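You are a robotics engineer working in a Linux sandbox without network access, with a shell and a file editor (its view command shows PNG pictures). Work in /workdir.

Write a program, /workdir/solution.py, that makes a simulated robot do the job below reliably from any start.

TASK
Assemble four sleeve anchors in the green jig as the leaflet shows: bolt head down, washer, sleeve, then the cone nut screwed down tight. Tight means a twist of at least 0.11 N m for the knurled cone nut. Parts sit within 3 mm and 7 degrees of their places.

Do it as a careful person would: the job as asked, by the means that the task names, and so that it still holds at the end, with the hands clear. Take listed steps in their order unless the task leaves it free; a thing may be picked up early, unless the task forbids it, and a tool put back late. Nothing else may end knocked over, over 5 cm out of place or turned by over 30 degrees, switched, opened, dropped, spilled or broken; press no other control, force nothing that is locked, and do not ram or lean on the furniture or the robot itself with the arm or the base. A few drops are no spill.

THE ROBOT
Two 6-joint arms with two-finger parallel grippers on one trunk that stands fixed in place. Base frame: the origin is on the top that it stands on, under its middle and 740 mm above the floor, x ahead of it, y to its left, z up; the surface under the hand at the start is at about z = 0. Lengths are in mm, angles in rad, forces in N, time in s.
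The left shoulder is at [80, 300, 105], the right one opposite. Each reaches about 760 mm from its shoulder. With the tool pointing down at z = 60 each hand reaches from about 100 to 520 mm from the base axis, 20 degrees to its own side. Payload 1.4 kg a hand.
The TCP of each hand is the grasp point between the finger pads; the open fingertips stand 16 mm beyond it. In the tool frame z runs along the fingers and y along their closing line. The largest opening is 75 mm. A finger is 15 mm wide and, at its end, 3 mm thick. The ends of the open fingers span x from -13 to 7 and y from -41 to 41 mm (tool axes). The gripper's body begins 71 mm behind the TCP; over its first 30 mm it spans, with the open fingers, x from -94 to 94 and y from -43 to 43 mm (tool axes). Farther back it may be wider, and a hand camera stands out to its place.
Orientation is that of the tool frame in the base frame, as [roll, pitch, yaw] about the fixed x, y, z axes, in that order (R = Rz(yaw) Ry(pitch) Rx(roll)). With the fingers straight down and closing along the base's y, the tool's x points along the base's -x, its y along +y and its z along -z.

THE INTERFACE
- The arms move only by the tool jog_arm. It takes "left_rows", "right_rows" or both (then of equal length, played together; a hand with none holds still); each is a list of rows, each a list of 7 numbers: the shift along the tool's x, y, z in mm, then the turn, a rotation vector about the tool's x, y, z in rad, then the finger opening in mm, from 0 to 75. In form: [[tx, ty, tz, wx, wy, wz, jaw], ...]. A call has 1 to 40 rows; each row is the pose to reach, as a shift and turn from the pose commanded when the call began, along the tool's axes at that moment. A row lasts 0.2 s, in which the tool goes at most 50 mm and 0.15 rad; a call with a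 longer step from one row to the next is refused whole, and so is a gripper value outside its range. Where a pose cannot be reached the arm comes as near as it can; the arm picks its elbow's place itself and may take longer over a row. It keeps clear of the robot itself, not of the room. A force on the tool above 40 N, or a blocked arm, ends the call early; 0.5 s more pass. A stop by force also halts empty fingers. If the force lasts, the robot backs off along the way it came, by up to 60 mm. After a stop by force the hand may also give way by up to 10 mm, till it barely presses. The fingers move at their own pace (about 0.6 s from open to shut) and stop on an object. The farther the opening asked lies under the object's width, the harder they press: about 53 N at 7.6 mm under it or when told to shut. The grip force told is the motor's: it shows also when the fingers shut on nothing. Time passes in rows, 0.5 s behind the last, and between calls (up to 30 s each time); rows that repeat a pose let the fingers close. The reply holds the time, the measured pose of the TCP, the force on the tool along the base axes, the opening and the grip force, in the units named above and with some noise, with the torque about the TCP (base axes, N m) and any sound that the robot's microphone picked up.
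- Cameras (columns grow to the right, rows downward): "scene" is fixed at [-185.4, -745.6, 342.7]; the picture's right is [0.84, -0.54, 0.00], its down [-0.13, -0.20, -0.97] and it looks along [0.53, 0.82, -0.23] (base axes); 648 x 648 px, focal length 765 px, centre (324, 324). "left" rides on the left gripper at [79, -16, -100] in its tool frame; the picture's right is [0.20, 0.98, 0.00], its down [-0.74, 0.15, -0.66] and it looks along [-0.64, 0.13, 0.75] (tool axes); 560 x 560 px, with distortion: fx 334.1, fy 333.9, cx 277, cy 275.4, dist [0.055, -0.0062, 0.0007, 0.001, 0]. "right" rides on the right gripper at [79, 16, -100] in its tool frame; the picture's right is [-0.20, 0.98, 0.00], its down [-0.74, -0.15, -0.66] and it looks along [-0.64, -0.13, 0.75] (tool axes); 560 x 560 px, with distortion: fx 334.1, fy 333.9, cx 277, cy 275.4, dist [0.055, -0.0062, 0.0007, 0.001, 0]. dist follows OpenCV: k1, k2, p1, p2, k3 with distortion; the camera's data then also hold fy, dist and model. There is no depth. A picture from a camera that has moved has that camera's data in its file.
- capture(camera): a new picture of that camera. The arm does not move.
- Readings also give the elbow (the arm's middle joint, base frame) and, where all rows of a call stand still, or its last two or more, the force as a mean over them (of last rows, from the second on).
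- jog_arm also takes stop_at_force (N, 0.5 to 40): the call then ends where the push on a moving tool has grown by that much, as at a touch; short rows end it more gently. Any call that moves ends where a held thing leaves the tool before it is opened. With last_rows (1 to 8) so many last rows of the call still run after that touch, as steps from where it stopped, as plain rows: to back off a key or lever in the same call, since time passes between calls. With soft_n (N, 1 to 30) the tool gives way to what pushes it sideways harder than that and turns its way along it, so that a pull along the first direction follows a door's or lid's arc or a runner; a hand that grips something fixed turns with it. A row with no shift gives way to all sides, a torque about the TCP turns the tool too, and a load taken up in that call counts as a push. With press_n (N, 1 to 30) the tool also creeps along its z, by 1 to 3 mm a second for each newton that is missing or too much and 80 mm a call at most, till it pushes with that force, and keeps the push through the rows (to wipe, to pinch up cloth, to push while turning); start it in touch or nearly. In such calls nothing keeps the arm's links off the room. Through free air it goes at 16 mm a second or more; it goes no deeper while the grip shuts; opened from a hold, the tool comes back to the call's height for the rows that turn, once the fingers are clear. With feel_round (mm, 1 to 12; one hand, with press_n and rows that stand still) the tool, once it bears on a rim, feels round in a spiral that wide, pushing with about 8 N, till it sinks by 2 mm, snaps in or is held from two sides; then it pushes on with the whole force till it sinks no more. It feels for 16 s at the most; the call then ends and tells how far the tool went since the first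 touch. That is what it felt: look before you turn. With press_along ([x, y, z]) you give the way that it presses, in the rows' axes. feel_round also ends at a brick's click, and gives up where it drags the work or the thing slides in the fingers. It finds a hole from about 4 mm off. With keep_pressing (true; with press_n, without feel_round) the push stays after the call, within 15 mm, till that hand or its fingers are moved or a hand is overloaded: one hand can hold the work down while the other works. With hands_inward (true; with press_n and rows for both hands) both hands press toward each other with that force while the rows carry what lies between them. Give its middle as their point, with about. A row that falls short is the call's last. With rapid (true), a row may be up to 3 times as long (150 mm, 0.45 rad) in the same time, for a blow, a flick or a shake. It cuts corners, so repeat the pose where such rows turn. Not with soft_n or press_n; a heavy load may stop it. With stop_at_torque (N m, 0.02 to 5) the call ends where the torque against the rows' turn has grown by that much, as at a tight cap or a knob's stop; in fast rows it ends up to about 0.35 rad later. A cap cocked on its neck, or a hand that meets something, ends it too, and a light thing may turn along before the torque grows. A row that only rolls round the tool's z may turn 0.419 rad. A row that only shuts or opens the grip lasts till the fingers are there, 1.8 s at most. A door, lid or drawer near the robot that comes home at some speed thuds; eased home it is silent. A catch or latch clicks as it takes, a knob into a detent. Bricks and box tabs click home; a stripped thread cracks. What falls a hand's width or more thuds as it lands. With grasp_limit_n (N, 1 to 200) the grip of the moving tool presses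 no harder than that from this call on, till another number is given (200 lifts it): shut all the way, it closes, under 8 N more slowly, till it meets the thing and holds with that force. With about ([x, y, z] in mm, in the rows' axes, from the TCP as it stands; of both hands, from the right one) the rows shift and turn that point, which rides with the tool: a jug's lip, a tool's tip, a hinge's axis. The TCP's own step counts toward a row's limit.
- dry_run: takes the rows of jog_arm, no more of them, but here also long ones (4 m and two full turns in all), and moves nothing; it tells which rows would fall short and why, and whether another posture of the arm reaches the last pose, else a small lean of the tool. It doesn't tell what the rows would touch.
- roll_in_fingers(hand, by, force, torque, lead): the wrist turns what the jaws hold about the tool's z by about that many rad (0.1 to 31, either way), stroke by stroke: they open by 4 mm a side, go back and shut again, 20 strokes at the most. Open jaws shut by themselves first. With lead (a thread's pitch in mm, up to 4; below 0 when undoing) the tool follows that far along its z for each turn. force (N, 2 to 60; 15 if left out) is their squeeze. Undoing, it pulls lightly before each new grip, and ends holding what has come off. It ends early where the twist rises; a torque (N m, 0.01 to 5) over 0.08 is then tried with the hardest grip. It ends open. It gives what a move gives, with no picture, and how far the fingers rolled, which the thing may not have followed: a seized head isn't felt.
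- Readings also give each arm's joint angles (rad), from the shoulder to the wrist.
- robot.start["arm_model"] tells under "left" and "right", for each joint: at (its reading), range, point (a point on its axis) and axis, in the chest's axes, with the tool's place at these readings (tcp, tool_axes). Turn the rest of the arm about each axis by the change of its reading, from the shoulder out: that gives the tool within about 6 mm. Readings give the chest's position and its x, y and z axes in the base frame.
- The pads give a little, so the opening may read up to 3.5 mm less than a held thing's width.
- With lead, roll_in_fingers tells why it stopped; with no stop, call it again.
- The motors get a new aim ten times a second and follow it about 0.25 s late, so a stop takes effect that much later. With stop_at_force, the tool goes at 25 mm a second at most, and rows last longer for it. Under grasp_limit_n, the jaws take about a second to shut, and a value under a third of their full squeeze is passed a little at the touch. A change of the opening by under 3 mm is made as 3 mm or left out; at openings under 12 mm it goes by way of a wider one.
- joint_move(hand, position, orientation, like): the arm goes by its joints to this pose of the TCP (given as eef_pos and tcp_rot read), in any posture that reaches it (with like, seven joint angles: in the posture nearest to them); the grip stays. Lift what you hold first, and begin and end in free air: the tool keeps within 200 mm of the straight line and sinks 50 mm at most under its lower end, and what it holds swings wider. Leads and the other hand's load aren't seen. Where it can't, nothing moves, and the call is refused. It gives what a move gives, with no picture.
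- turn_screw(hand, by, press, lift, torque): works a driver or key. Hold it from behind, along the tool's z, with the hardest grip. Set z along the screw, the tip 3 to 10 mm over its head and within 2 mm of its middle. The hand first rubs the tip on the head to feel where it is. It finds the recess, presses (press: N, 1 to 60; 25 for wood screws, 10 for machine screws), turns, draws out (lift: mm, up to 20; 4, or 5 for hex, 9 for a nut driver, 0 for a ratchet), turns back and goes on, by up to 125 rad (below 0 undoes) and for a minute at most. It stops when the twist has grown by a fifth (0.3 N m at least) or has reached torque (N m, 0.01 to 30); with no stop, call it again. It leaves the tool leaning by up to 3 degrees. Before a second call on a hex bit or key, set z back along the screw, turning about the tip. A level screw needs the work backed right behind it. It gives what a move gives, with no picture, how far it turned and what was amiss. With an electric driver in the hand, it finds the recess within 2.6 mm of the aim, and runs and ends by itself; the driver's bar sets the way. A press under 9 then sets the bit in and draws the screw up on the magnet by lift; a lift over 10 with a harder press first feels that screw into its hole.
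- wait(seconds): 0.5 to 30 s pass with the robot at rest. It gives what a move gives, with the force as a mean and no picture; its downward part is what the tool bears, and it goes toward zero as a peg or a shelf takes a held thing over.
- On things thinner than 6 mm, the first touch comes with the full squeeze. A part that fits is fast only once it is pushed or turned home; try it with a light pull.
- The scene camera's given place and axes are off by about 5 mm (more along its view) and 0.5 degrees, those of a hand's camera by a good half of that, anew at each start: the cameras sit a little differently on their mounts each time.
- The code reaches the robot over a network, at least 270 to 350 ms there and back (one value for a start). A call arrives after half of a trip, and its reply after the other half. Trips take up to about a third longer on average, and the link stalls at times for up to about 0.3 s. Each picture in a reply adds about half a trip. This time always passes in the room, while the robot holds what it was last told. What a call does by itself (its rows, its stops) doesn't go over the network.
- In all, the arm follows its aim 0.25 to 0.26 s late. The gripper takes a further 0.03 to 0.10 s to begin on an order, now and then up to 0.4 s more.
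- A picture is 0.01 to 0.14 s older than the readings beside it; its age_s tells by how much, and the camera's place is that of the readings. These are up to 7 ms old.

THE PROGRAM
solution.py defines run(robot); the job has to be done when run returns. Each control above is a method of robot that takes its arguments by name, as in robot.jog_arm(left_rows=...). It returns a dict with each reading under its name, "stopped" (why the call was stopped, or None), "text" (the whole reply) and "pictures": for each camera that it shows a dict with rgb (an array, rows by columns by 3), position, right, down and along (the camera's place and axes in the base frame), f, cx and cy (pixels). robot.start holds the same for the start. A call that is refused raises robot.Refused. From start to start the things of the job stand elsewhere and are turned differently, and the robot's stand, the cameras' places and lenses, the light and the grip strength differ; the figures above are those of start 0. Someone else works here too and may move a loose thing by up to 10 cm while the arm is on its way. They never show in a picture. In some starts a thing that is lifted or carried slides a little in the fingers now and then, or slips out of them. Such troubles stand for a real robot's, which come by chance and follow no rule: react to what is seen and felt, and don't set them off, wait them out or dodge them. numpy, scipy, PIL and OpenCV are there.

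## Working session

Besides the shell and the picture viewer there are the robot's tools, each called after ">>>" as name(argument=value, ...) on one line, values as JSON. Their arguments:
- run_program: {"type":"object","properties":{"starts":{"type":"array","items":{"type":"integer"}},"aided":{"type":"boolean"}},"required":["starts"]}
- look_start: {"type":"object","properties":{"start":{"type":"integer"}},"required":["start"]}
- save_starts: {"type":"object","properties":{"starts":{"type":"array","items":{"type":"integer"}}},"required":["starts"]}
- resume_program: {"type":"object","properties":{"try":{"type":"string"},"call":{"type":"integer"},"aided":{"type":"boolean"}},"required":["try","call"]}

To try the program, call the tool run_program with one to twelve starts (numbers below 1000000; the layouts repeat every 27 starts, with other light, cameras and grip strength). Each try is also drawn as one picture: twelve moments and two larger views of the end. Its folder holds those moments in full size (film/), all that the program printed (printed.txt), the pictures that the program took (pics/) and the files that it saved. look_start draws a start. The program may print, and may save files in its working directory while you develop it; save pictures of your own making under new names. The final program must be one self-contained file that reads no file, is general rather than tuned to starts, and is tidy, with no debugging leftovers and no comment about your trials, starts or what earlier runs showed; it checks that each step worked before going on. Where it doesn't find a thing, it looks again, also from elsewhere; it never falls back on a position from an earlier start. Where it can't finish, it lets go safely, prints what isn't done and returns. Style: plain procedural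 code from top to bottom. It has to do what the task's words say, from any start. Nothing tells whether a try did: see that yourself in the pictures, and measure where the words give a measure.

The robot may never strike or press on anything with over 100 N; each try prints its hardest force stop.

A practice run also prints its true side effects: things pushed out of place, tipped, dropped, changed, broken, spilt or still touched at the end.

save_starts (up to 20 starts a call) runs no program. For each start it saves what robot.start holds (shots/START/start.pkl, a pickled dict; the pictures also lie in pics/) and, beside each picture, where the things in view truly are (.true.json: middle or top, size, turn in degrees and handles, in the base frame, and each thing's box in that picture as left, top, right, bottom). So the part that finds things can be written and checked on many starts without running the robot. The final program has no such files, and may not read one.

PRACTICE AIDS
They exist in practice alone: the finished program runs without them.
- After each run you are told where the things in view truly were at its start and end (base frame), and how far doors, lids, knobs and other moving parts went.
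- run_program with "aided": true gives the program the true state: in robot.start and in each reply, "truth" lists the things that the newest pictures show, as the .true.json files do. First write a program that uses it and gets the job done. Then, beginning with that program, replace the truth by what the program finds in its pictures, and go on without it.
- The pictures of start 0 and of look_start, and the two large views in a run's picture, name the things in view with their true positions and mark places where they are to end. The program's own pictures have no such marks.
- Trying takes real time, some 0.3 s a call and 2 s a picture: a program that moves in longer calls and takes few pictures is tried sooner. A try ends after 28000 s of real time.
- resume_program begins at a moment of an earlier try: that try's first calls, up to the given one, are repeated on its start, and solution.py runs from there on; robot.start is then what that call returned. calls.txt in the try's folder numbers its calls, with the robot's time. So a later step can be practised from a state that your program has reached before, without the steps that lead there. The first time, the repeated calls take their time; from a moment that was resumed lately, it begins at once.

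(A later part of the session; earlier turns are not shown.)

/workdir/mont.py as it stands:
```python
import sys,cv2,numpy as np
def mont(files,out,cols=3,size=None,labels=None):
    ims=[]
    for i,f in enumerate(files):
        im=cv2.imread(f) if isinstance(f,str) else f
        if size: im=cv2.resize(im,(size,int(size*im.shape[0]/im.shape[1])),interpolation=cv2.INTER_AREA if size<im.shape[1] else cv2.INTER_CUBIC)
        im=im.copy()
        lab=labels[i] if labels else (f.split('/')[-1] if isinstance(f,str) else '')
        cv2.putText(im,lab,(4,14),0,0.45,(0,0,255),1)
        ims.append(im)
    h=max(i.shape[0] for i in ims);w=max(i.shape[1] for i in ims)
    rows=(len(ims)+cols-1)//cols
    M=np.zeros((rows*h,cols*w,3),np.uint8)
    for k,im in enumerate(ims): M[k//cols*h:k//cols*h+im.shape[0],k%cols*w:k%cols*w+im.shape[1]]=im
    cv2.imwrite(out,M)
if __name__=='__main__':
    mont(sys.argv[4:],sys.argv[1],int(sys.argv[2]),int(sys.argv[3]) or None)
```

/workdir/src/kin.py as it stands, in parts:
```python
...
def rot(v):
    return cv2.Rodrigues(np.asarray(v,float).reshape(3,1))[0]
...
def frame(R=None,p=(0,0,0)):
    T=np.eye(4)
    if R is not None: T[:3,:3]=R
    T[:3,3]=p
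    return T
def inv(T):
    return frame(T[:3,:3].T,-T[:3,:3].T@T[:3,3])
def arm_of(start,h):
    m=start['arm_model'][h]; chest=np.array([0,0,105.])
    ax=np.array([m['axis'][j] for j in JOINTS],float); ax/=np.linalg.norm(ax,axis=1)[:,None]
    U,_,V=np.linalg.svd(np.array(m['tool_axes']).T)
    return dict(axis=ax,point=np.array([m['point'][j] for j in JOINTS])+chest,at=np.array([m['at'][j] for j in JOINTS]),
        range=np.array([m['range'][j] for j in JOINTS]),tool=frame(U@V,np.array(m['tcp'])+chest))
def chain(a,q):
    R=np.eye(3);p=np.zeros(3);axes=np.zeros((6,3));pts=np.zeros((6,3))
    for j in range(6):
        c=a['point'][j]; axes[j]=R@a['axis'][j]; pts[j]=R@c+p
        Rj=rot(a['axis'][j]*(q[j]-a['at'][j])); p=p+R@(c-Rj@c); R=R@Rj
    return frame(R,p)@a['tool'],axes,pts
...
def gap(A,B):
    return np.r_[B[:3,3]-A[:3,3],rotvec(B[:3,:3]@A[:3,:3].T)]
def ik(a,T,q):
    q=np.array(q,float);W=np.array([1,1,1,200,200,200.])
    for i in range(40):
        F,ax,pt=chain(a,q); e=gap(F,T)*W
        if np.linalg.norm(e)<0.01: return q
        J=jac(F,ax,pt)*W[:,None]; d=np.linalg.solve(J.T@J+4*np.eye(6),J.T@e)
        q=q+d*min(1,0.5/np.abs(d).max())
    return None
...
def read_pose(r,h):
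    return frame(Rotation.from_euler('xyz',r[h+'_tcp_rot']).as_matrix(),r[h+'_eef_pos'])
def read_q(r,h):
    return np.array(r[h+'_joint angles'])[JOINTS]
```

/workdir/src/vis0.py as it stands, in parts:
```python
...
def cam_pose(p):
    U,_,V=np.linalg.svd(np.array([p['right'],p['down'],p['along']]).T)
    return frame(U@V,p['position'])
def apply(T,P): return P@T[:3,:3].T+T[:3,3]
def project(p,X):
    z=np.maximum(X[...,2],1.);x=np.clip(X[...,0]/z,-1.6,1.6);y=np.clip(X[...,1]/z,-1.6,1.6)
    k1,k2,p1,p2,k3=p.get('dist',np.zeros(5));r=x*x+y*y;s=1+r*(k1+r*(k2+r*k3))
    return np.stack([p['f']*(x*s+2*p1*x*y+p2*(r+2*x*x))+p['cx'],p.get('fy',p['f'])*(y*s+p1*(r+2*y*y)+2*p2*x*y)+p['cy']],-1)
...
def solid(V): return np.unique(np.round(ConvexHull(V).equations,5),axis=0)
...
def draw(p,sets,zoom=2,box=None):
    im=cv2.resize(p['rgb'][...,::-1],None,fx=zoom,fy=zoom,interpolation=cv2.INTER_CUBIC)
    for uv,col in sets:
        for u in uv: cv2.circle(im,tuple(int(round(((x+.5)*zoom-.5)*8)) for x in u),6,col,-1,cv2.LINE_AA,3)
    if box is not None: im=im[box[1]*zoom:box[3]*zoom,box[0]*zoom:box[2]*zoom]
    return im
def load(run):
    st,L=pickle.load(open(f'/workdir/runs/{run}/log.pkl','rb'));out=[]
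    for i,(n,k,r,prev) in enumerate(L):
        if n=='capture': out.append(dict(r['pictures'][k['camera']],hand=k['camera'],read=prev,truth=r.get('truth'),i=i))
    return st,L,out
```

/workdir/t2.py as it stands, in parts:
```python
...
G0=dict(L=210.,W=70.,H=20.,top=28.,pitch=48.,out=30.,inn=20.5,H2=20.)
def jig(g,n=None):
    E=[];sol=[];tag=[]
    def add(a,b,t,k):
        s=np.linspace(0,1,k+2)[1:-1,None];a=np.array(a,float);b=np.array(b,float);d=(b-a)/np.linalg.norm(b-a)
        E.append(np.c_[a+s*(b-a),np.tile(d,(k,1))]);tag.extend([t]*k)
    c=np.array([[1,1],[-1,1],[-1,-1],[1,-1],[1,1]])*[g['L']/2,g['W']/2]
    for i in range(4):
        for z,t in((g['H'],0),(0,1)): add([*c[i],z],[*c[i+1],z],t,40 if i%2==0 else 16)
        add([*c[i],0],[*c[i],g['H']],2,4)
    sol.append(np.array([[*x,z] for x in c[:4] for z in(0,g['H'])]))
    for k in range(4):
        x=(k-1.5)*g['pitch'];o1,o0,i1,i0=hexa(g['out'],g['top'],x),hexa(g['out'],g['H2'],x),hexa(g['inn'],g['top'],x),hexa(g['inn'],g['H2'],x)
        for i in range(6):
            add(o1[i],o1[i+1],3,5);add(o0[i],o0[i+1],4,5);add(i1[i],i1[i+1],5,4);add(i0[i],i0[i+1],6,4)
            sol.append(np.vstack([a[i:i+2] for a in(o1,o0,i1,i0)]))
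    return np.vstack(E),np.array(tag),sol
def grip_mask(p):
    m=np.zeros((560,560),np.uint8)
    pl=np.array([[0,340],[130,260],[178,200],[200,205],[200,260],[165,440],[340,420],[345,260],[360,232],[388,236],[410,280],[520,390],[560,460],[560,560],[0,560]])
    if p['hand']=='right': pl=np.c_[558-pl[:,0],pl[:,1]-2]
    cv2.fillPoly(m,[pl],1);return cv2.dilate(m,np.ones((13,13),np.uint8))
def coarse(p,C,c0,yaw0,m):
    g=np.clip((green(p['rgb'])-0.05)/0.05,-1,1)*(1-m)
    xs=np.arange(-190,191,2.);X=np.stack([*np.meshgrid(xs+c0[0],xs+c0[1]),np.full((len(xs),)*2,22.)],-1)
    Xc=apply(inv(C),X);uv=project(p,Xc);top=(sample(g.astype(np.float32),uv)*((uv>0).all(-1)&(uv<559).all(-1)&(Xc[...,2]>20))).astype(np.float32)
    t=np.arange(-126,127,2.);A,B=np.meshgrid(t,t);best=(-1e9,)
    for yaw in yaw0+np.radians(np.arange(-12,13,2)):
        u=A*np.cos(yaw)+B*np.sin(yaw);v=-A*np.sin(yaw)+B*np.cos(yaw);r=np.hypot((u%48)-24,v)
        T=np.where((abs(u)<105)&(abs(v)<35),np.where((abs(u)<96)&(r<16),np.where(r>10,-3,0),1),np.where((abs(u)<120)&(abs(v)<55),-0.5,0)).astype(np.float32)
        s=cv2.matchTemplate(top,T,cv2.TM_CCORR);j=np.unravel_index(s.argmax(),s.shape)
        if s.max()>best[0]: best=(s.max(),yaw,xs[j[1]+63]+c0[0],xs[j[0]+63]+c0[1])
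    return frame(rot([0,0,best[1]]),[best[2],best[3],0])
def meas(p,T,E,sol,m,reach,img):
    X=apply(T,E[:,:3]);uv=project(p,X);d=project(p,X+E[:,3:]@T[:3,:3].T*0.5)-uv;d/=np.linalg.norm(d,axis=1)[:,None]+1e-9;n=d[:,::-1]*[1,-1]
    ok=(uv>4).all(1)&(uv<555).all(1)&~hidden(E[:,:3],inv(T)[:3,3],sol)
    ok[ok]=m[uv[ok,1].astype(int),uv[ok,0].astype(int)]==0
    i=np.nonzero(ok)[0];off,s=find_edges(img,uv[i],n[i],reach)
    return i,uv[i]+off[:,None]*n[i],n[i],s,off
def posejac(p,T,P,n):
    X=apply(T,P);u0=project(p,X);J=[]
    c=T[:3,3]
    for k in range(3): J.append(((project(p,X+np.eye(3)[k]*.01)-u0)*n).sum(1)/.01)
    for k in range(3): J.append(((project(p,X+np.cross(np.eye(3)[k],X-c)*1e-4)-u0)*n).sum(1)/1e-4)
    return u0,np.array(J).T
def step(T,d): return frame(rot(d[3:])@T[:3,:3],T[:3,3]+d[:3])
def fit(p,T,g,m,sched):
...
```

View /workdir/v/a.png

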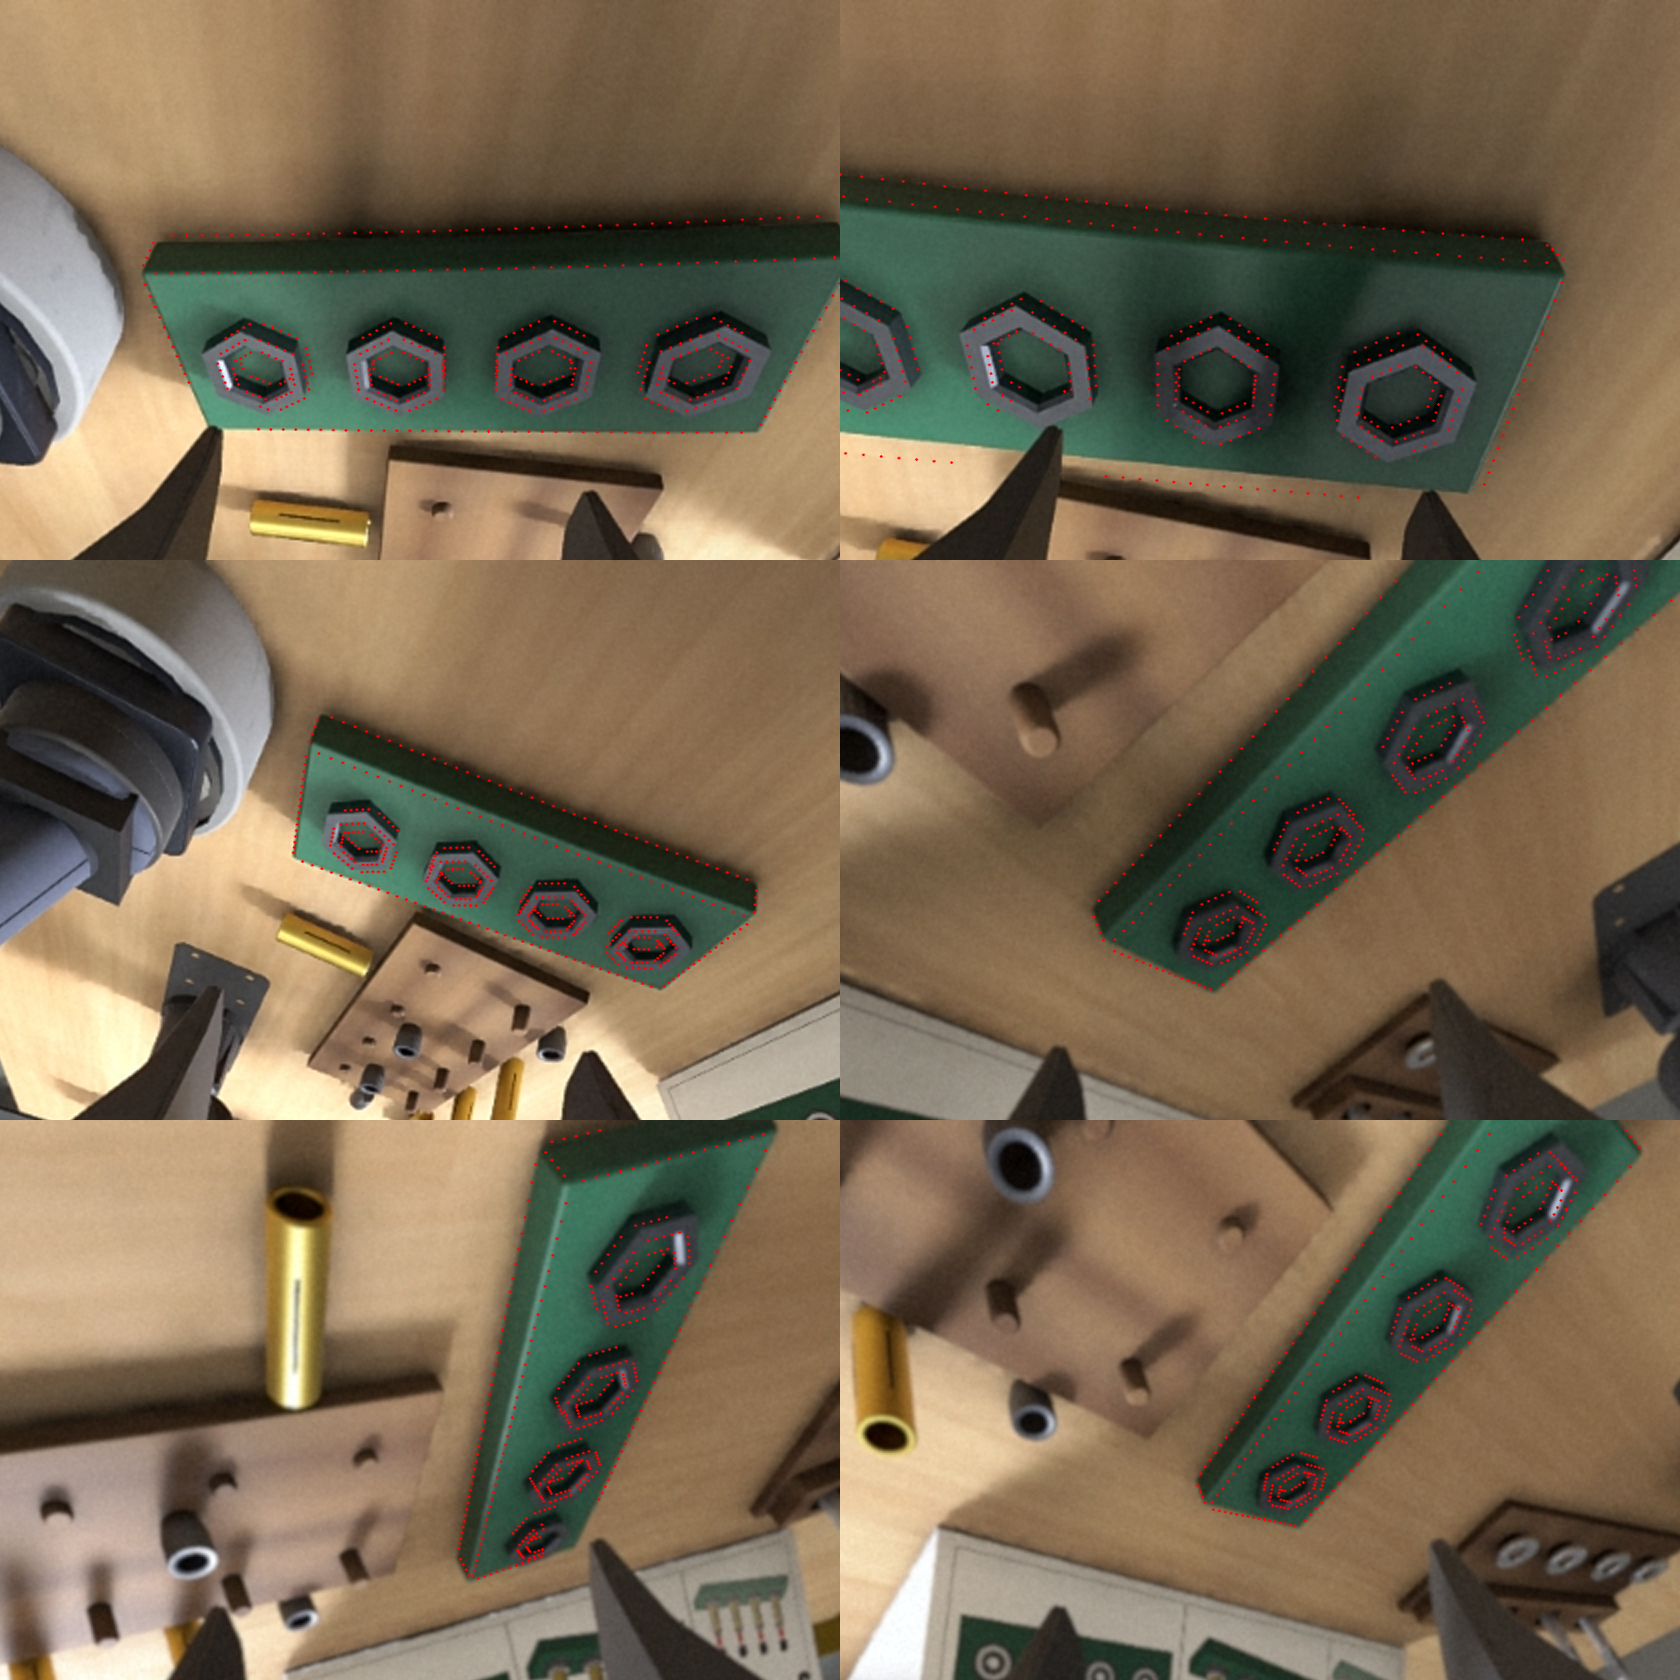

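```bash
cd /workdir; cat > t3.py <<'E'
from t2 import *
res=pickle.load(open('v/jigfit.pkl','rb'))
g=dict(G0,pitch=50.,H=20.,H2=20.,top=27.,out=32.,inn=22.)
keys=['W','H','H2','top','pitch','out','inn']
V=[]
for run in('005_start2','005_start12','005_start3'):
    st,L,P=load(run)
    for k,p in enumerate(P):
        if k%4==0: V.append([p,res[run,k],grip_mask(p),cv2.GaussianBlur(np.sqrt(p['rgb'].astype(np.float32)+8)*16,(0,0),0.6)])
    del L,P
for reach in (4,4,3,3,3,2,2,2,1.5,1.5,1.5):
    E,tag,sol=jig(g);sol=[solid(s) for s in sol];dE=[(jig(dict(g,**{k:g[k]+.01}))[0]-E)[:,:3] for k in keys]
    A=np.eye(len(keys))*1e-3;b=np.zeros(len(keys));R=[];TT=[]
    for v in V:
        p,T,m,col=v
        if reach==4: T=fit(p,T,g,m,[6,5,4])[0]
        i,u,n,s,off=meas(p,T,E,sol,m,reach,col)
        for it in range(3):
            u0,J=posejac(p,T,E[i,:3],n);r=((u-u0)*n).sum(1);w=np.clip(s/12,0,1)**2/(1+(r/(reach*0.25))**2)
            H=J.T@(J*w[:,None]);
            if it<2: T=step(T,np.linalg.solve(H,J.T@(w*r)))
        v[1]=T
        K=np.array([((project(p,apply(T,E[i,:3]+d[i]))-u0)*n).sum(1)/.01 for d in dE]).T
        B=J.T@(K*w[:,None]);A+=K.T@(K*w[:,None])-B.T@np.linalg.solve(H,B);b+=K.T@(w*r)-B.T@np.linalg.solve(H,J.T@(w*r));R.append(r[s>6]);TT.append(tag[i][s>6])
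    d=np.linalg.solve(A,b)*1.5
    for k,x in zip(keys,d): g[k]+=x
    R=np.concatenate(R);TT=np.concatenate(TT)
    print(reach,{k:round(float(x),2) for k,x in g.items()},[np.median(abs(R[TT==t])).round(2).item() for t in range(7)])
ims=[]
for p,T,m,col in V[::10]:
    i=meas(p,T,E,sol,m,2,col)[0];c=project(p,apply(T,np.array([0,0,20.]))).astype(int);x=np.clip(c[0]-110,0,340);y=np.clip(c[1]-70,0,400)
    ims.append(draw(p,[(project(p,apply(T,E[i,:3])),(0,0,255))],3,(x,y,x+220,y+140)))
mont(ims,'v/a.png',2)
E
time python3 t3.py
```

```text
4 {'L': 210.0, 'W': 69.69, 'H': 19.54, 'top': 27.03, 'pitch': 50.21, 'out': 32.18, 'inn': 22.22, 'H2': 19.93} [0.53, 0.5, 0.6, 0.51, 0.64, 0.69, 1.24]
4 {'L': 210.0, 'W': 69.22, 'H': 18.74, 'top': 26.63, 'pitch': 50.26, 'out': 32.27, 'inn': 22.38, 'H2': 19.34} [0.37, 0.57, 0.43, 0.37, 0.52, 0.57, 1.26]
3 {'L': 210.0, 'W': 69.09, 'H': 17.83, 'top': 25.74, 'pitch': 50.29, 'out': 32.33, 'inn': 22.45, 'H2': 18.2} [0.25, 0.42, 0.39, 0.24, 0.31, 0.4, 1.19]
3 {'L': 210.0, 'W': 69.16, 'H': 17.24, 'top': 25.16, 'pitch': 50.3, 'out': 32.32, 'inn': 22.38, 'H2': 17.6} [0.23, 0.32, 0.29, 0.21, 0.32, 0.38, 1.07]
3 {'L': 210.0, 'W': 69.18, 'H': 17.02, 'top': 25.04, 'pitch': 50.29, 'out': 32.31, 'inn': 22.38, 'H2': 17.44} [0.2, 0.27, 0.23, 0.19, 0.31, 0.38, 1.03]
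2 {'L': 210.0, 'W': 69.15, 'H': 17.04, 'top': 25.12, 'pitch': 50.29, 'out': 32.34, 'inn': 22.48, 'H2': 17.56} [0.19, 0.23, 0.22, 0.17, 0.28, 0.31, 1.02]
2 {'L': 210.0, 'W': 69.13, 'H': 17.06, 'top': 25.15, 'pitch': 50.29, 'out': 32.36, 'inn': 22.52, 'H2': 17.65} [0.18, 0.21, 0.21, 0.16, 0.25, 0.24, 1.08]
2 {'L': 210.0, 'W': 69.12, 'H': 17.07, 'top': 25.15, 'pitch': 50.29, 'out': 32.37, 'inn': 22.55, 'H2': 17.69} [0.18, 0.21, 0.22, 0.16, 0.22, 0.22, 1.1]
1.5 {'L': 210.0, 'W': 69.1, 'H': 17.1, 'top': 25.18, 'pitch': 50.29, 'out': 32.38, 'inn': 22.57, 'H2': 17.76} [0.17, 0.19, 0.2, 0.16, 0.19, 0.2, 1.0]
1.5 {'L': 210.0, 'W': 69.09, 'H': 17.11, 'top': 25.19, 'pitch': 50.29, 'out': 32.39, 'inn': 22.58, 'H2': 17.79} [0.17, 0.19, 0.2, 0.15, 0.18, 0.19, 1.02]
1.5 {'L': 210.0, 'W': 69.08, 'H': 17.11, 'top': 25.2, 'pitch': 50.29, 'out': 32.39, 'inn': 22.59, 'H2': 17.81} [0.17, 0.19, 0.2, 0.15, 0.18, 0.19, 1.03]
real	0m8.689s
user	0m8.035s
sys	0m0.632s
```

View /workdir/v/a.png

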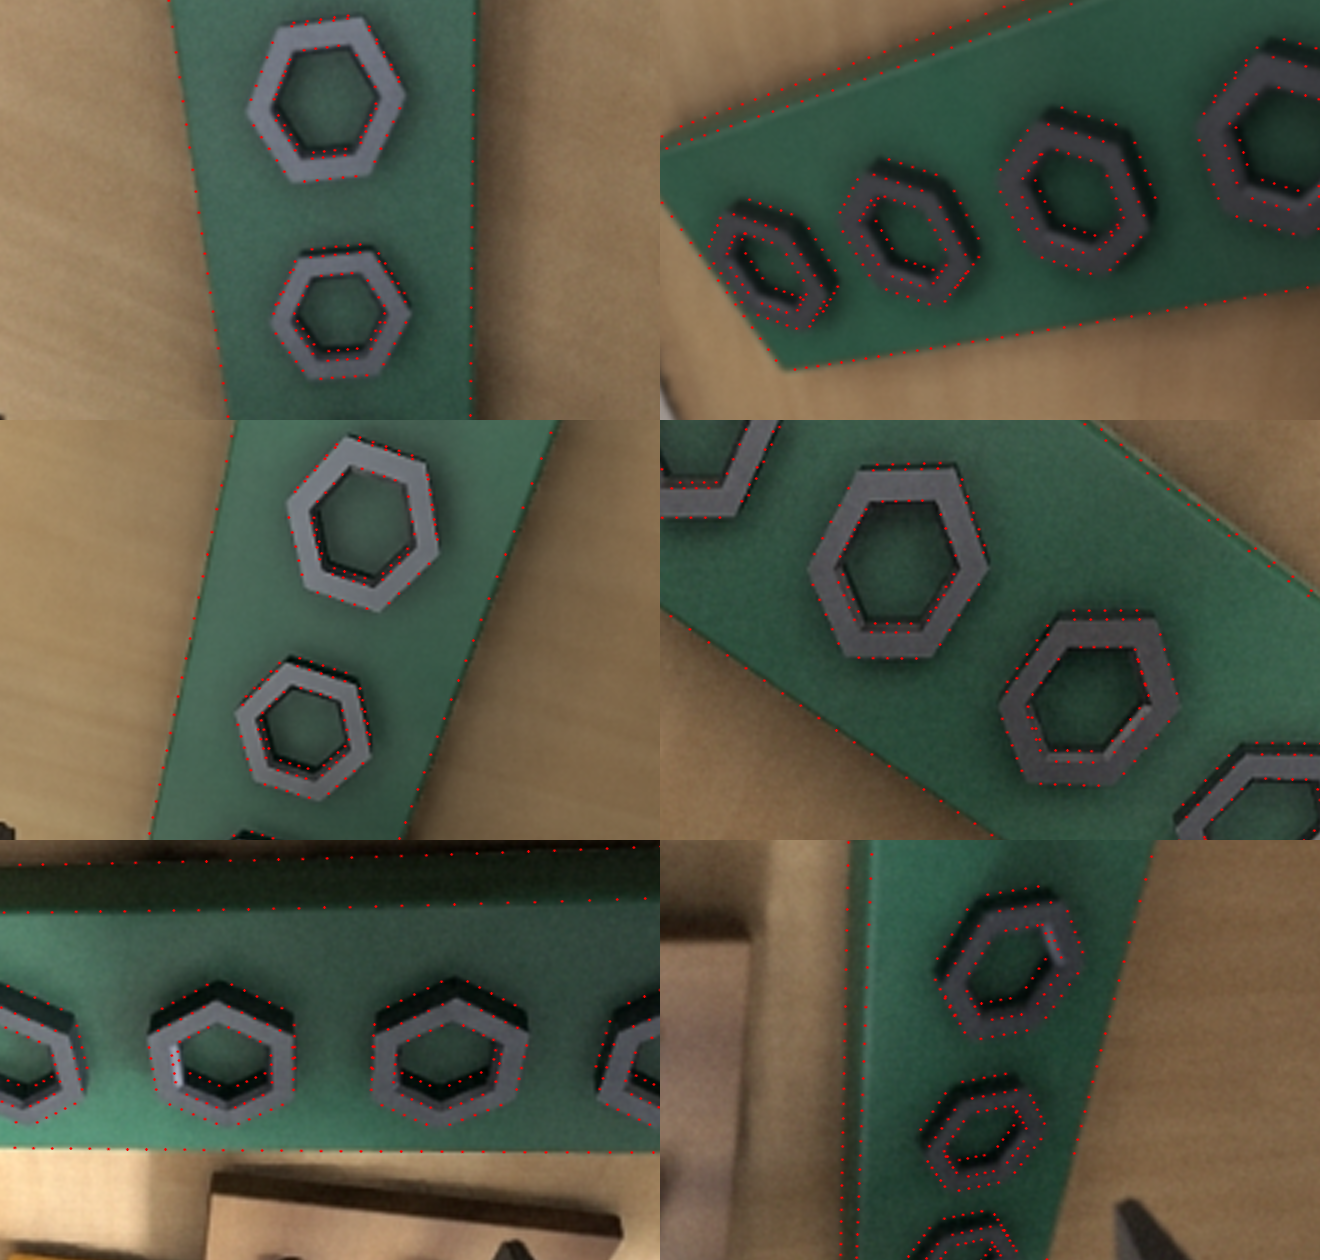

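```bash
cd /workdir; sed -i "s/hexa(g\['inn'\],g\['H2'\],x)/hexa(g['in0'],g['H2'],x)/; s/^G0=.*/G0=dict(L=208.8,W=68.7,H=17.,top=25.05,pitch=50.,out=32.2,inn=22.45,H2=17.7,in0=20.)/; s/(u%48)-24/(u%50)-25/; s/abs(u)<96/abs(u)<100/" t2.py; sed -i "s/^g=dict.*/g=dict(G0)/; s/^keys=.*/keys=['L','W','H','H2','top','out','inn','in0']/; s/for reach in (4,4,3,3,3,/for reach in (4,3,/" t3.py; python3 t2.py 005_start2 005_start12 005_start3 | tail -c 600; echo; python3 t3.py | tail -2
cat > t4.py <<'E'
from t2 import *
res=pickle.load(open('v/jigfit.pkl','rb'));D={}
for run in('005_start2','005_start12','005_start3'):
    st,L,P=load(run);j=[t for t in st['truth'] if t['name']=='anchor jig'][0];J=frame(rot([0,0,np.radians(j['yaw'])]),[*j['centre'][:2],0])
    out=[]
    for k,p in enumerate(P):
        T,(i,u,n,w,r,H)=fit(p,res[run,k],G0,grip_mask(p),[2,1.5,1.5])
        out.append(dict(hand=p['hand'],T=T,H=H,C=cam_pose(p),read=p['read'],med=np.median(abs(r))))
    D[run]=(dict(st,pictures=None),J,out)
    for o in out[::5]:
        h=o['hand'];Rd=read_pose(o['read'],h);M=inv(Rd)@o['C'];true=J@inv(o['T'])@inv(M);g=gap(Rd,true)
        print(h,read_q(o['read'],h),g[:3],np.degrees(g[3:]),o['med'].round(2))
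pickle.dump(D,open('v/calib.pkl','wb'))
E
python3 t4.py
```

```text
 0.58 0.31 | 49 467 0.59 0.33 | 50 478 0.46 0.51 | 51 409 0.55 0.36 | 52 443 0.55 0.34 | 53 412 0.58 0.35 | 54 409 0.58 0.35 | 55 417 0.57 0.35 | 56 423 0.35 0.73 | 57 398 0.68 0.24 | 58 370 0.68 0.24 | 59 413 0.61 0.31 | 60 376 0.63 0.28 | 61 484 0.57 0.35 | 62 484 0.59 0.32 | 63 484 0.59 0.29 | 64 313 0.64 0.28 | 65 417 0.63 0.24 | 66 474 0.59 0.32 | 67 462 0.64 0.3 | 68 452 0.65 0.26 | 69 456 0.59 0.29 | 70 453 0.58 0.31 | 71 449 0.59 0.29 | 72 406 0.67 0.26 | 73 472 0.62 0.26 | 74 470 0.56 0.32 | 75 384 0.58 0.33 | 76 432 0.57 0.34 | 77 469 0.62 0.32 | 78 470 0.62 0.3 | 79 469 0.63 0.31 | 
1.5 {'L': 208.85, 'W': 68.72, 'H': 16.95, 'top': 25.06, 'pitch': 50.0, 'out': 32.22, 'inn': 22.45, 'H2': 17.76, 'in0': 19.69} [0.2, 0.21, 0.23, 0.14, 0.16, 0.18, 0.22]
1.5 {'L': 208.84, 'W': 68.71, 'H': 16.95, 'top': 25.06, 'pitch': 50.0, 'out': 32.22, 'inn': 22.46, 'H2': 17.76, 'in0': 19.68} [0.2, 0.21, 0.23, 0.14, 0.16, 0.18, 0.21]
left [0.71 0.01 1.63 1.44 1.41 0.89] [ 1.43 -5.18 -3.16] [ 2.63  0.6  -0.72] 0.21
left [ 0.92 -0.31  2.12  1.07  1.54  0.92] [-1.27  0.84 -5.11] [ 1.21 -0.92 -0.3 ] 0.2
left [ 1.18 -0.71  2.25  1.02  1.53 -0.19] [-3.03  2.96 -7.46] [ 0.81 -1.42 -0.25] 0.14
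left [ 1.14 -0.67  2.07  1.33  1.48 -1.19] [-3.7   2.58 -5.66] [ 0.77 -0.98 -0.46] 0.13
left [ 1.17  0.3   1.55  1.37  1.54 -0.23] [ 0.63 -0.09 -5.99] [ 1.26 -0.33 -0.26] 0.16
left [ 0.57 -0.44  2.04  1.22  1.45  0.6 ] [-3.02 -0.28 -3.69] [ 0.95 -0.64 -0.5 ] 0.16
left [ 0.8  -0.3   1.73  1.44  1.38 -0.07] [-4.47  0.84 -4.53] [ 0.59 -1.11 -0.49] 0.17
left [ 1.18 -0.02  2.    0.91  1.87  0.23] [-1.33  2.99 -6.01] [ 1.23 -0.87 -0.41] 0.16
right [ 1.57  0.24  1.51  1.1   1.91 -0.35] [  9.51 -17.62 -10.34] [-3.03 -0.4  -0.48] 0.23
right [ 1.1  -0.27  1.83  1.07  1.41  0.19] [  2.05 -14.77 -10.21] [-3.01  1.36 -0.25] 0.26
right [ 1.16  0.23  1.54  1.25  1.38 -1.19] [  8.34 -16.54  -6.37] [-3.62  0.48 -0.4 ] 0.28
right [ 1.1   0.22  1.39  1.21  1.59 -0.58] [  2.95 -15.5   -8.62] [-3.08  0.94 -0.58] 0.28
right [ 1.01  0.16  1.38  1.31  1.25 -0.5 ] [  2.84 -16.11  -8.5 ] [-3.01  1.19 -0.71] 0.28
right [1.3  0.12 1.88 0.64 1.9  0.34] [-23.07 -10.27   6.94] [-15.8   -6.46  -0.61] 1.12
right [ 1.   -0.09  1.76  1.    1.42 -0.03] [  1.85 -14.66 -10.15] [-2.71  1.61 -0.55] 0.26
right [ 1.28  0.3   1.48  1.06  1.54 -0.94] [  9.33 -17.78  -9.2 ] [-3.57  0.32 -0.74] 0.27
left [0.9  0.14 1.49 1.43 1.41 0.93] [-1.02  2.42 -6.01] [ 3.3   1.42 -0.54] 0.14
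left [0.82 0.13 1.71 1.18 1.33 0.56] [ 0.43  7.06 -5.35] [ 1.71  1.73 -0.77] 0.15
left [ 0.81 -0.08  2.    1.16  1.38  0.74] [-1.55  7.53 -5.61] [ 0.56  1.52 -0.84] 0.17
left [ 1.27  0.12  1.85  1.03  1.85 -0.36] [ 4.5   9.23 -8.38] [ 2.39  1.65 -0.91] 0.15
left [ 0.86 -0.39  1.91  1.22  1.47  0.26] [-1.07  8.61 -8.56] [ 0.95  1.32 -1.1 ] 0.11
left [ 1.1   0.04  1.66  1.21  1.46 -1.31] [  2.67 -13.04 -10.75] [10.85  1.16 -0.58] 0.45
left [ 0.55 -0.36  1.85  1.46  1.27  0.08] [-3.28  5.72 -7.24] [-0.53  1.15 -0.55] 0.12
left [ 0.73 -0.43  1.87  1.45  1.16 -0.99] [-1.36  3.59 -7.41] [ 0.27  1.21 -0.87] 0.1
right [ 1.28  0.39  1.14  1.45  1.67 -0.85] [-7.14 17.86 -2.28] [-1.36 -3.52  5.17] 0.16
right [0.84 0.01 1.79 0.98 1.28 0.97] [-1.16  3.95 -4.33] [-1.46 -4.55  5.04] 0.15
right [ 1.22 -0.56  2.06  1.09  1.63  0.35] [-1.61  6.93  1.29] [-0.98 -4.84  4.26] 0.13
right [ 1.19  0.17  1.84  0.9   1.41 -0.94] [-3.4  12.97 -1.37] [ 0.39 -4.29  5.06] 0.14
right [1.12 0.29 1.3  1.37 1.52 0.16] [-1.05  9.7  -4.1 ] [-0.25 -3.83  5.24] 0.18
right [ 1.06 -0.06  1.85  0.98  1.6  -0.42] [-1.57 11.06  1.41] [-1.15 -4.23  4.63] 0.14
right [0.99 0.55 1.24 1.35 1.55 0.16] [ 0.8   8.73 -5.15] [-0.52 -3.04  5.78] 0.18
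right [ 1.04 -0.49  2.05  0.99  1.51 -1.04] [-4.86 11.26  5.67] [-1.08 -5.15  3.74] 0.13
left [ 1.15 -0.07  1.86  1.14  1.35 -0.47] [ 3.04  0.51 -6.32] [ 0.86 -3.5  -2.33] 0.14
left [ 1.18 -0.59  2.27  0.88  1.61  0.36] [ 1.81 -0.64 -6.72] [ 1.83 -3.6  -1.36] 0.12
left [0.79 0.14 1.44 1.44 1.25 0.12] [-0.43 -1.15 -5.96] [ 1.73 -2.95 -2.76] 0.16
left [ 1.1   0.27  1.63  1.16  1.45 -0.44] [ 2.93 -0.19 -5.27] [ 1.04 -2.76 -2.79] 0.17
left [ 0.79 -0.67  2.25  1.03  1.31 -0.32] [ 10.1  -24.    19.24] [13.36 -0.56 -3.13] 0.75
left [1.19 0.03 1.58 1.44 1.77 0.55] [ 1.13 -1.67 -4.58] [ 1.87 -2.56 -2.6 ] 0.13
left [0.98 0.16 1.4  1.45 1.35 0.64] [ 1.77 -4.14 -5.83] [ 2.65 -2.57 -2.58] 0.14
left [ 1.01 -0.1   1.78  1.25  1.33 -0.31] [ 1.54  0.47 -6.17] [ 1.12 -3.45 -2.3 ] 0.14
right [ 1.15 -0.41  2.03  1.15  1.61  0.87] [ 1.86 -6.7  -8.18] [-1.78 -0.45  2.46] 0.33
right [ 1.21 -0.35  1.97  1.09  1.64  0.4 ] [ 3.92 -6.35 -6.75] [-1.94 -0.43  2.56] 0.31
right [ 1.39 -0.59  2.13  1.15  1.94  0.53] [ 4.57 -7.98 -6.76] [-2.5  -0.37  2.63] 0.37
right [ 1.36 -0.56  1.94  1.41  1.81  1.08] [ 1.75 -6.97 -7.37] [-2.43 -0.4   2.56] 0.33
right [ 1.36  0.35  1.34  1.47  1.84 -0.88] [ 6.45 -0.37 -4.57] [-2.03  0.88  2.22] 0.27
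right [ 1.02 -0.03  1.83  1.01  1.38 -0.17] [ 5.75 -5.71 -5.76] [-1.03 -0.41  2.19] 0.24
right [ 0.68 -0.43  1.87  1.32  1.3  -0.12] [ 0.2  -4.73 -7.06] [-0.42 -0.51  2.17] 0.3
right [ 1.09 -0.46  2.06  1.05  1.48 -1.3 ] [ 3.29 -0.59 -4.96] [-1.57 -0.53  2.27] 0.31
```

```bash
cd /workdir; cat > t5.py <<'E'
from src.vis0 import *
D=pickle.load(open('v/calib.pkl','rb'))
def torque(T,ax,pt):
    cs=[(1,(pt[1]+pt[2])/2,1.2),(2,(pt[2]+pt[3])/2,1.0),(3,(pt[3]+pt[4])/2,0.45),(4,pt[5],0.4),(5,apply(T,np.array([-40,0,-85.])),0.7)]
    return np.array([sum(m*9.81e-3*-np.cross(ax[j],c-pt[j])[2] for k,c,m in cs if k>=j) for j in range(6)])
def skew(v): return np.array([[0,-v[2],v[1]],[v[2],0,-v[0]],[-v[1],v[0],0]])
def design(a,o,prevq):
    h=o['hand'];q=ik(a,read_pose(o['read'],h),read_q(o['read'],h));T,ax,pt=chain(a,q);o['q']=q
    return q,T,ax,pt
GROUPS=dict(off=(6,0.05),sag=(6,0.02),mount=(6,None),base=(6,None),gain=(6,0.02),sgn=(6,0.01),back=(6,0.01),link=(9,3.),sin=(12,0.01),tilt=(18,0.01))
def model(a,o,x):
    q=o['q'];g=lambda k:x.get(k,np.zeros(GROUPS[k][0]))
    qq=q+g('off')+g('sag')*o['tau']+g('gain')*(q-[1,0,1.8,1.2,1.5,0])+g('sgn')*np.tanh(o['tau']/0.1)+g('back')*o['dir']+g('sin')[:6]*np.sin(q)+g('sin')[6:]*np.cos(q)
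    b=dict(a);l=g('link');pts=a['point'].copy();tool=a['tool'].copy()
    for k,j in enumerate((2,3,4)): pts[j:]+=l[3*k:3*k+3];tool[:3,3]+=l[3*k:3*k+3]
    b['point']=pts;b['tool']=tool;ax=a['axis']+np.cross(g('tilt').reshape(6,3),a['axis']);b['axis']=ax/np.linalg.norm(ax,axis=1)[:,None]
    T=chain(b,qq)[0];B=frame(None,a['point'][0]);m=g('mount');bb=g('base')
    return B@frame(rot(bb[3:]),bb[:3])@inv(B)@T@o['M']@frame(rot(m[3:]),m[:3])
def solve(a,O,J,groups,verbose=False):
    sig=np.concatenate([{'mount':[3,3,3,.005,.005,.005],'base':[5,5,5,.02,.02,.02]}.get(k,[GROUPS[k][1]]*GROUPS[k][0]) for k in groups]+[[.5,.5,3,.008]])
    def unpack(v):
        x={};i=0
        for k in groups: x[k]=v[i:i+GROUPS[k][0]];i+=GROUPS[k][0]
        return x,frame(rot([0,0,v[-1]])@J[:3,:3],J[:3,3]+v[-4:-1]+[0,0,2.5])
    def res(v,raw=False):
        x,JJ=unpack(v);out=[]
        for o in O:
            g=gap(o['T'],inv(model(a,o,x))@JJ);out.append(g if raw else o['W']@g)
        return np.array(out) if raw else np.r_[np.concatenate(out),v/sig]
    from scipy.optimize import least_squares
    s=least_squares(res,np.zeros(len(sig)),x_scale=sig,loss='soft_l1',max_nfev=12);g=res(s.x,True)
    print('+'.join(groups).ljust(40),'cost',round(s.cost),'pos',np.median(abs(g[:,:3]),0)*1.48,'rot',np.degrees(np.median(abs(g[:,3:]),0)*1.48))
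    if verbose:
        for k,v in unpack(s.x)[0].items(): print('      ',k,np.degrees(v) if k not in('mount','base','link') else (np.r_[v[:3],np.degrees(v[3:])] if k!='link' else v))
        print('      jig',s.x[-4:])
    return g
def prep(run,h):
    st,J,out=D[run];a=arm_of(st,h);O=[o for o in out if o['hand']==h];last=None
    for o in O:
        q,T,ax,pt=design(a,o,last);o['tau']=torque(T,ax,pt);o['M']=inv(T)@o['C'];o['dir']=np.zeros(6) if last is None else np.tanh((q-last)/0.01);last=q
        Cv=np.linalg.inv(o['H'])*0.5+np.diag([.2]*3+[.001]*3)**2;o['W']=np.linalg.cholesky(np.linalg.inv(Cv)).T
    med=np.median([o['med'] for o in O]);return a,[o for o in O if o['med']<1.5*med],J
if __name__=='__main__':
  for run,h in(('005_start12','right'),('005_start3','left')):
    a,O,J=prep(run,h);print(run,h,len(O),O[0]['tau'])
    b=['off','mount']
    for gr in(b,b+['sag'],b+['sag','base'],b+['sag','base','gain'],b+['sag','base','back'],b+['sag','base','sgn'],b+['sag','base','link'],b+['sag','base','sin'],b+['sag','base','tilt']): solve(a,O,J,gr,gr[-1] in('base','back','sgn'))
E
time python3 t5.py
```

```text
005_start12 right 39 [ 0.    8.28  5.22  0.35 -0.09  0.01]
off+mount                                cost 445 pos [0.78 0.95 0.84] rot [0.53 0.41 0.2 ]
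off+mount+sag                            cost 504 pos [0.83 0.79 0.67] rot [0.66 0.53 0.31]
off+mount+sag+base                       cost 211 pos [0.68 0.42 0.38] rot [0.16 0.21 0.11]
       off [ 0.96 -0.16  0.36 -1.68  1.19 -4.6 ]
       mount [-0.16  3.9   0.88  0.04 -0.11 -0.14]
       sag [-0.    0.06 -0.05  0.31  0.85  0.09]
       base [-3.81  1.33 -0.68 -0.61 -1.21  0.15]
      jig [ 0.04 -0.01  0.24  0.  ]
off+mount+sag+base+gain                  cost 184 pos [0.5  0.29 0.32] rot [0.13 0.17 0.1 ]
off+mount+sag+base+back                  cost 184 pos [0.51 0.36 0.33] rot [0.16 0.17 0.1 ]
       off [ 0.94  0.46  0.64 -1.77  1.14 -4.54]
       mount [ 0.21  3.99  0.97  0.07 -0.1  -0.22]
       sag [-0.    0.03 -0.13  0.34  0.79  0.77]
       base [-4.04  0.69 -0.53 -0.39 -1.34  0.14]
       back [-0.09 -0.03  0.01 -0.   -0.03 -0.05]
      jig [ 0.03 -0.01  0.19  0.  ]
off+mount+sag+base+sgn                   cost 190 pos [0.5  0.32 0.43] rot [0.15 0.19 0.11]
       off [ 0.92 -0.01  0.53 -1.92  1.16 -4.59]
       mount [-0.13  4.05  0.91  0.07 -0.11 -0.22]
       sag [-0.    0.05 -0.07  0.34  0.46  0.22]
       base [-4.02  1.35 -0.54 -0.51 -1.23  0.14]
       sgn [-0.   -0.    0.02  0.13  0.05  1.13]
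      jig [ 0.03 -0.01  0.19  0.  ]
off+mount+sag+base+link                  cost 247 pos [0.69 0.47 0.47] rot [0.22 0.29 0.14]
off+mount+sag+base+sin                   cost 273 pos [0.93 0.81 0.45] rot [0.24 0.25 0.14]
off+mount+sag+base+tilt                  cost 287 pos [0.68 0.61 0.56] rot [0.3  0.34 0.11]
005_start3 left 37 [ 0.    4.89  5.49  0.42  0.14 -0.  ]
off+mount                                cost 418 pos [0.88 1.37 0.5 ] rot [0.23 0.31 0.27]
off+mount+sag                            cost 596 pos [1.06 0.67 0.66] rot [0.45 0.96 0.64]
off+mount+sag+base                       cost 249 pos [0.78 0.33 0.45] rot [0.3  0.23 0.18]
       off [ 0.69  0.12 -0.26 -0.49  2.04 -2.18]
       mount [-0.74 -0.74 -0.55  0.02 -0.01  0.04]
       sag [ 0.   -0.01  0.1   0.17  0.01  0.  ]
       base [ 0.43 -1.05 -0.43  0.44 -0.76 -0.11]
      jig [-0.    0.01  0.16  0.  ]
off+mount+sag+base+gain                  cost 485 pos [0.99 0.56 0.61] rot [0.35 0.75 0.54]
off+mount+sag+base+back                  cost 635 pos [1.07 1.84 0.58] rot [0.39 0.88 0.58]
       off [ 0.79  0.06 -0.   -0.58  2.05 -2.35]
       mount [ 0.1  -0.02  0.07 -0.01 -0.    0.03]
       sag [ 0.   -0.04  0.08 -0.02  0.04  0.  ]
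       base [ 0.5   0.11 -0.36  0.18 -0.25 -0.13]
       back [-0.03  0.01  0.   -0.   -0.02  0.  ]
      jig [-0.   -0.    0.13  0.  ]
off+mount+sag+base+sgn                   cost 478 pos [0.93 0.57 0.6 ] rot [0.3  0.71 0.5 ]
       off [ 0.83  0.13 -0.02 -0.61  2.06 -2.21]
       mount [-0.02 -0.14  0.01 -0.   -0.    0.03]
       sag [ 0.   -0.03  0.09  0.01  0.03  0.  ]
       base [ 0.42 -0.13 -0.41  0.23 -0.32 -0.13]
       sgn [ 0.    0.01 -0.   -0.01  0.05  0.  ]
      jig [-0.    0.    0.15  0.  ]
off+mount+sag+base+link                  cost 380 pos [1.   0.53 0.4 ] rot [0.29 0.44 0.34]
off+mount+sag+base+sin                   cost 483 pos [1.06 0.53 0.54] rot [0.34 0.75 0.5 ]
off+mount+sag+base+tilt                  cost 234 pos [0.69 0.36 0.54] rot [0.33 0.28 0.16]
real	0m49.953s
user	0m54.087s
sys	0m0.082s
```

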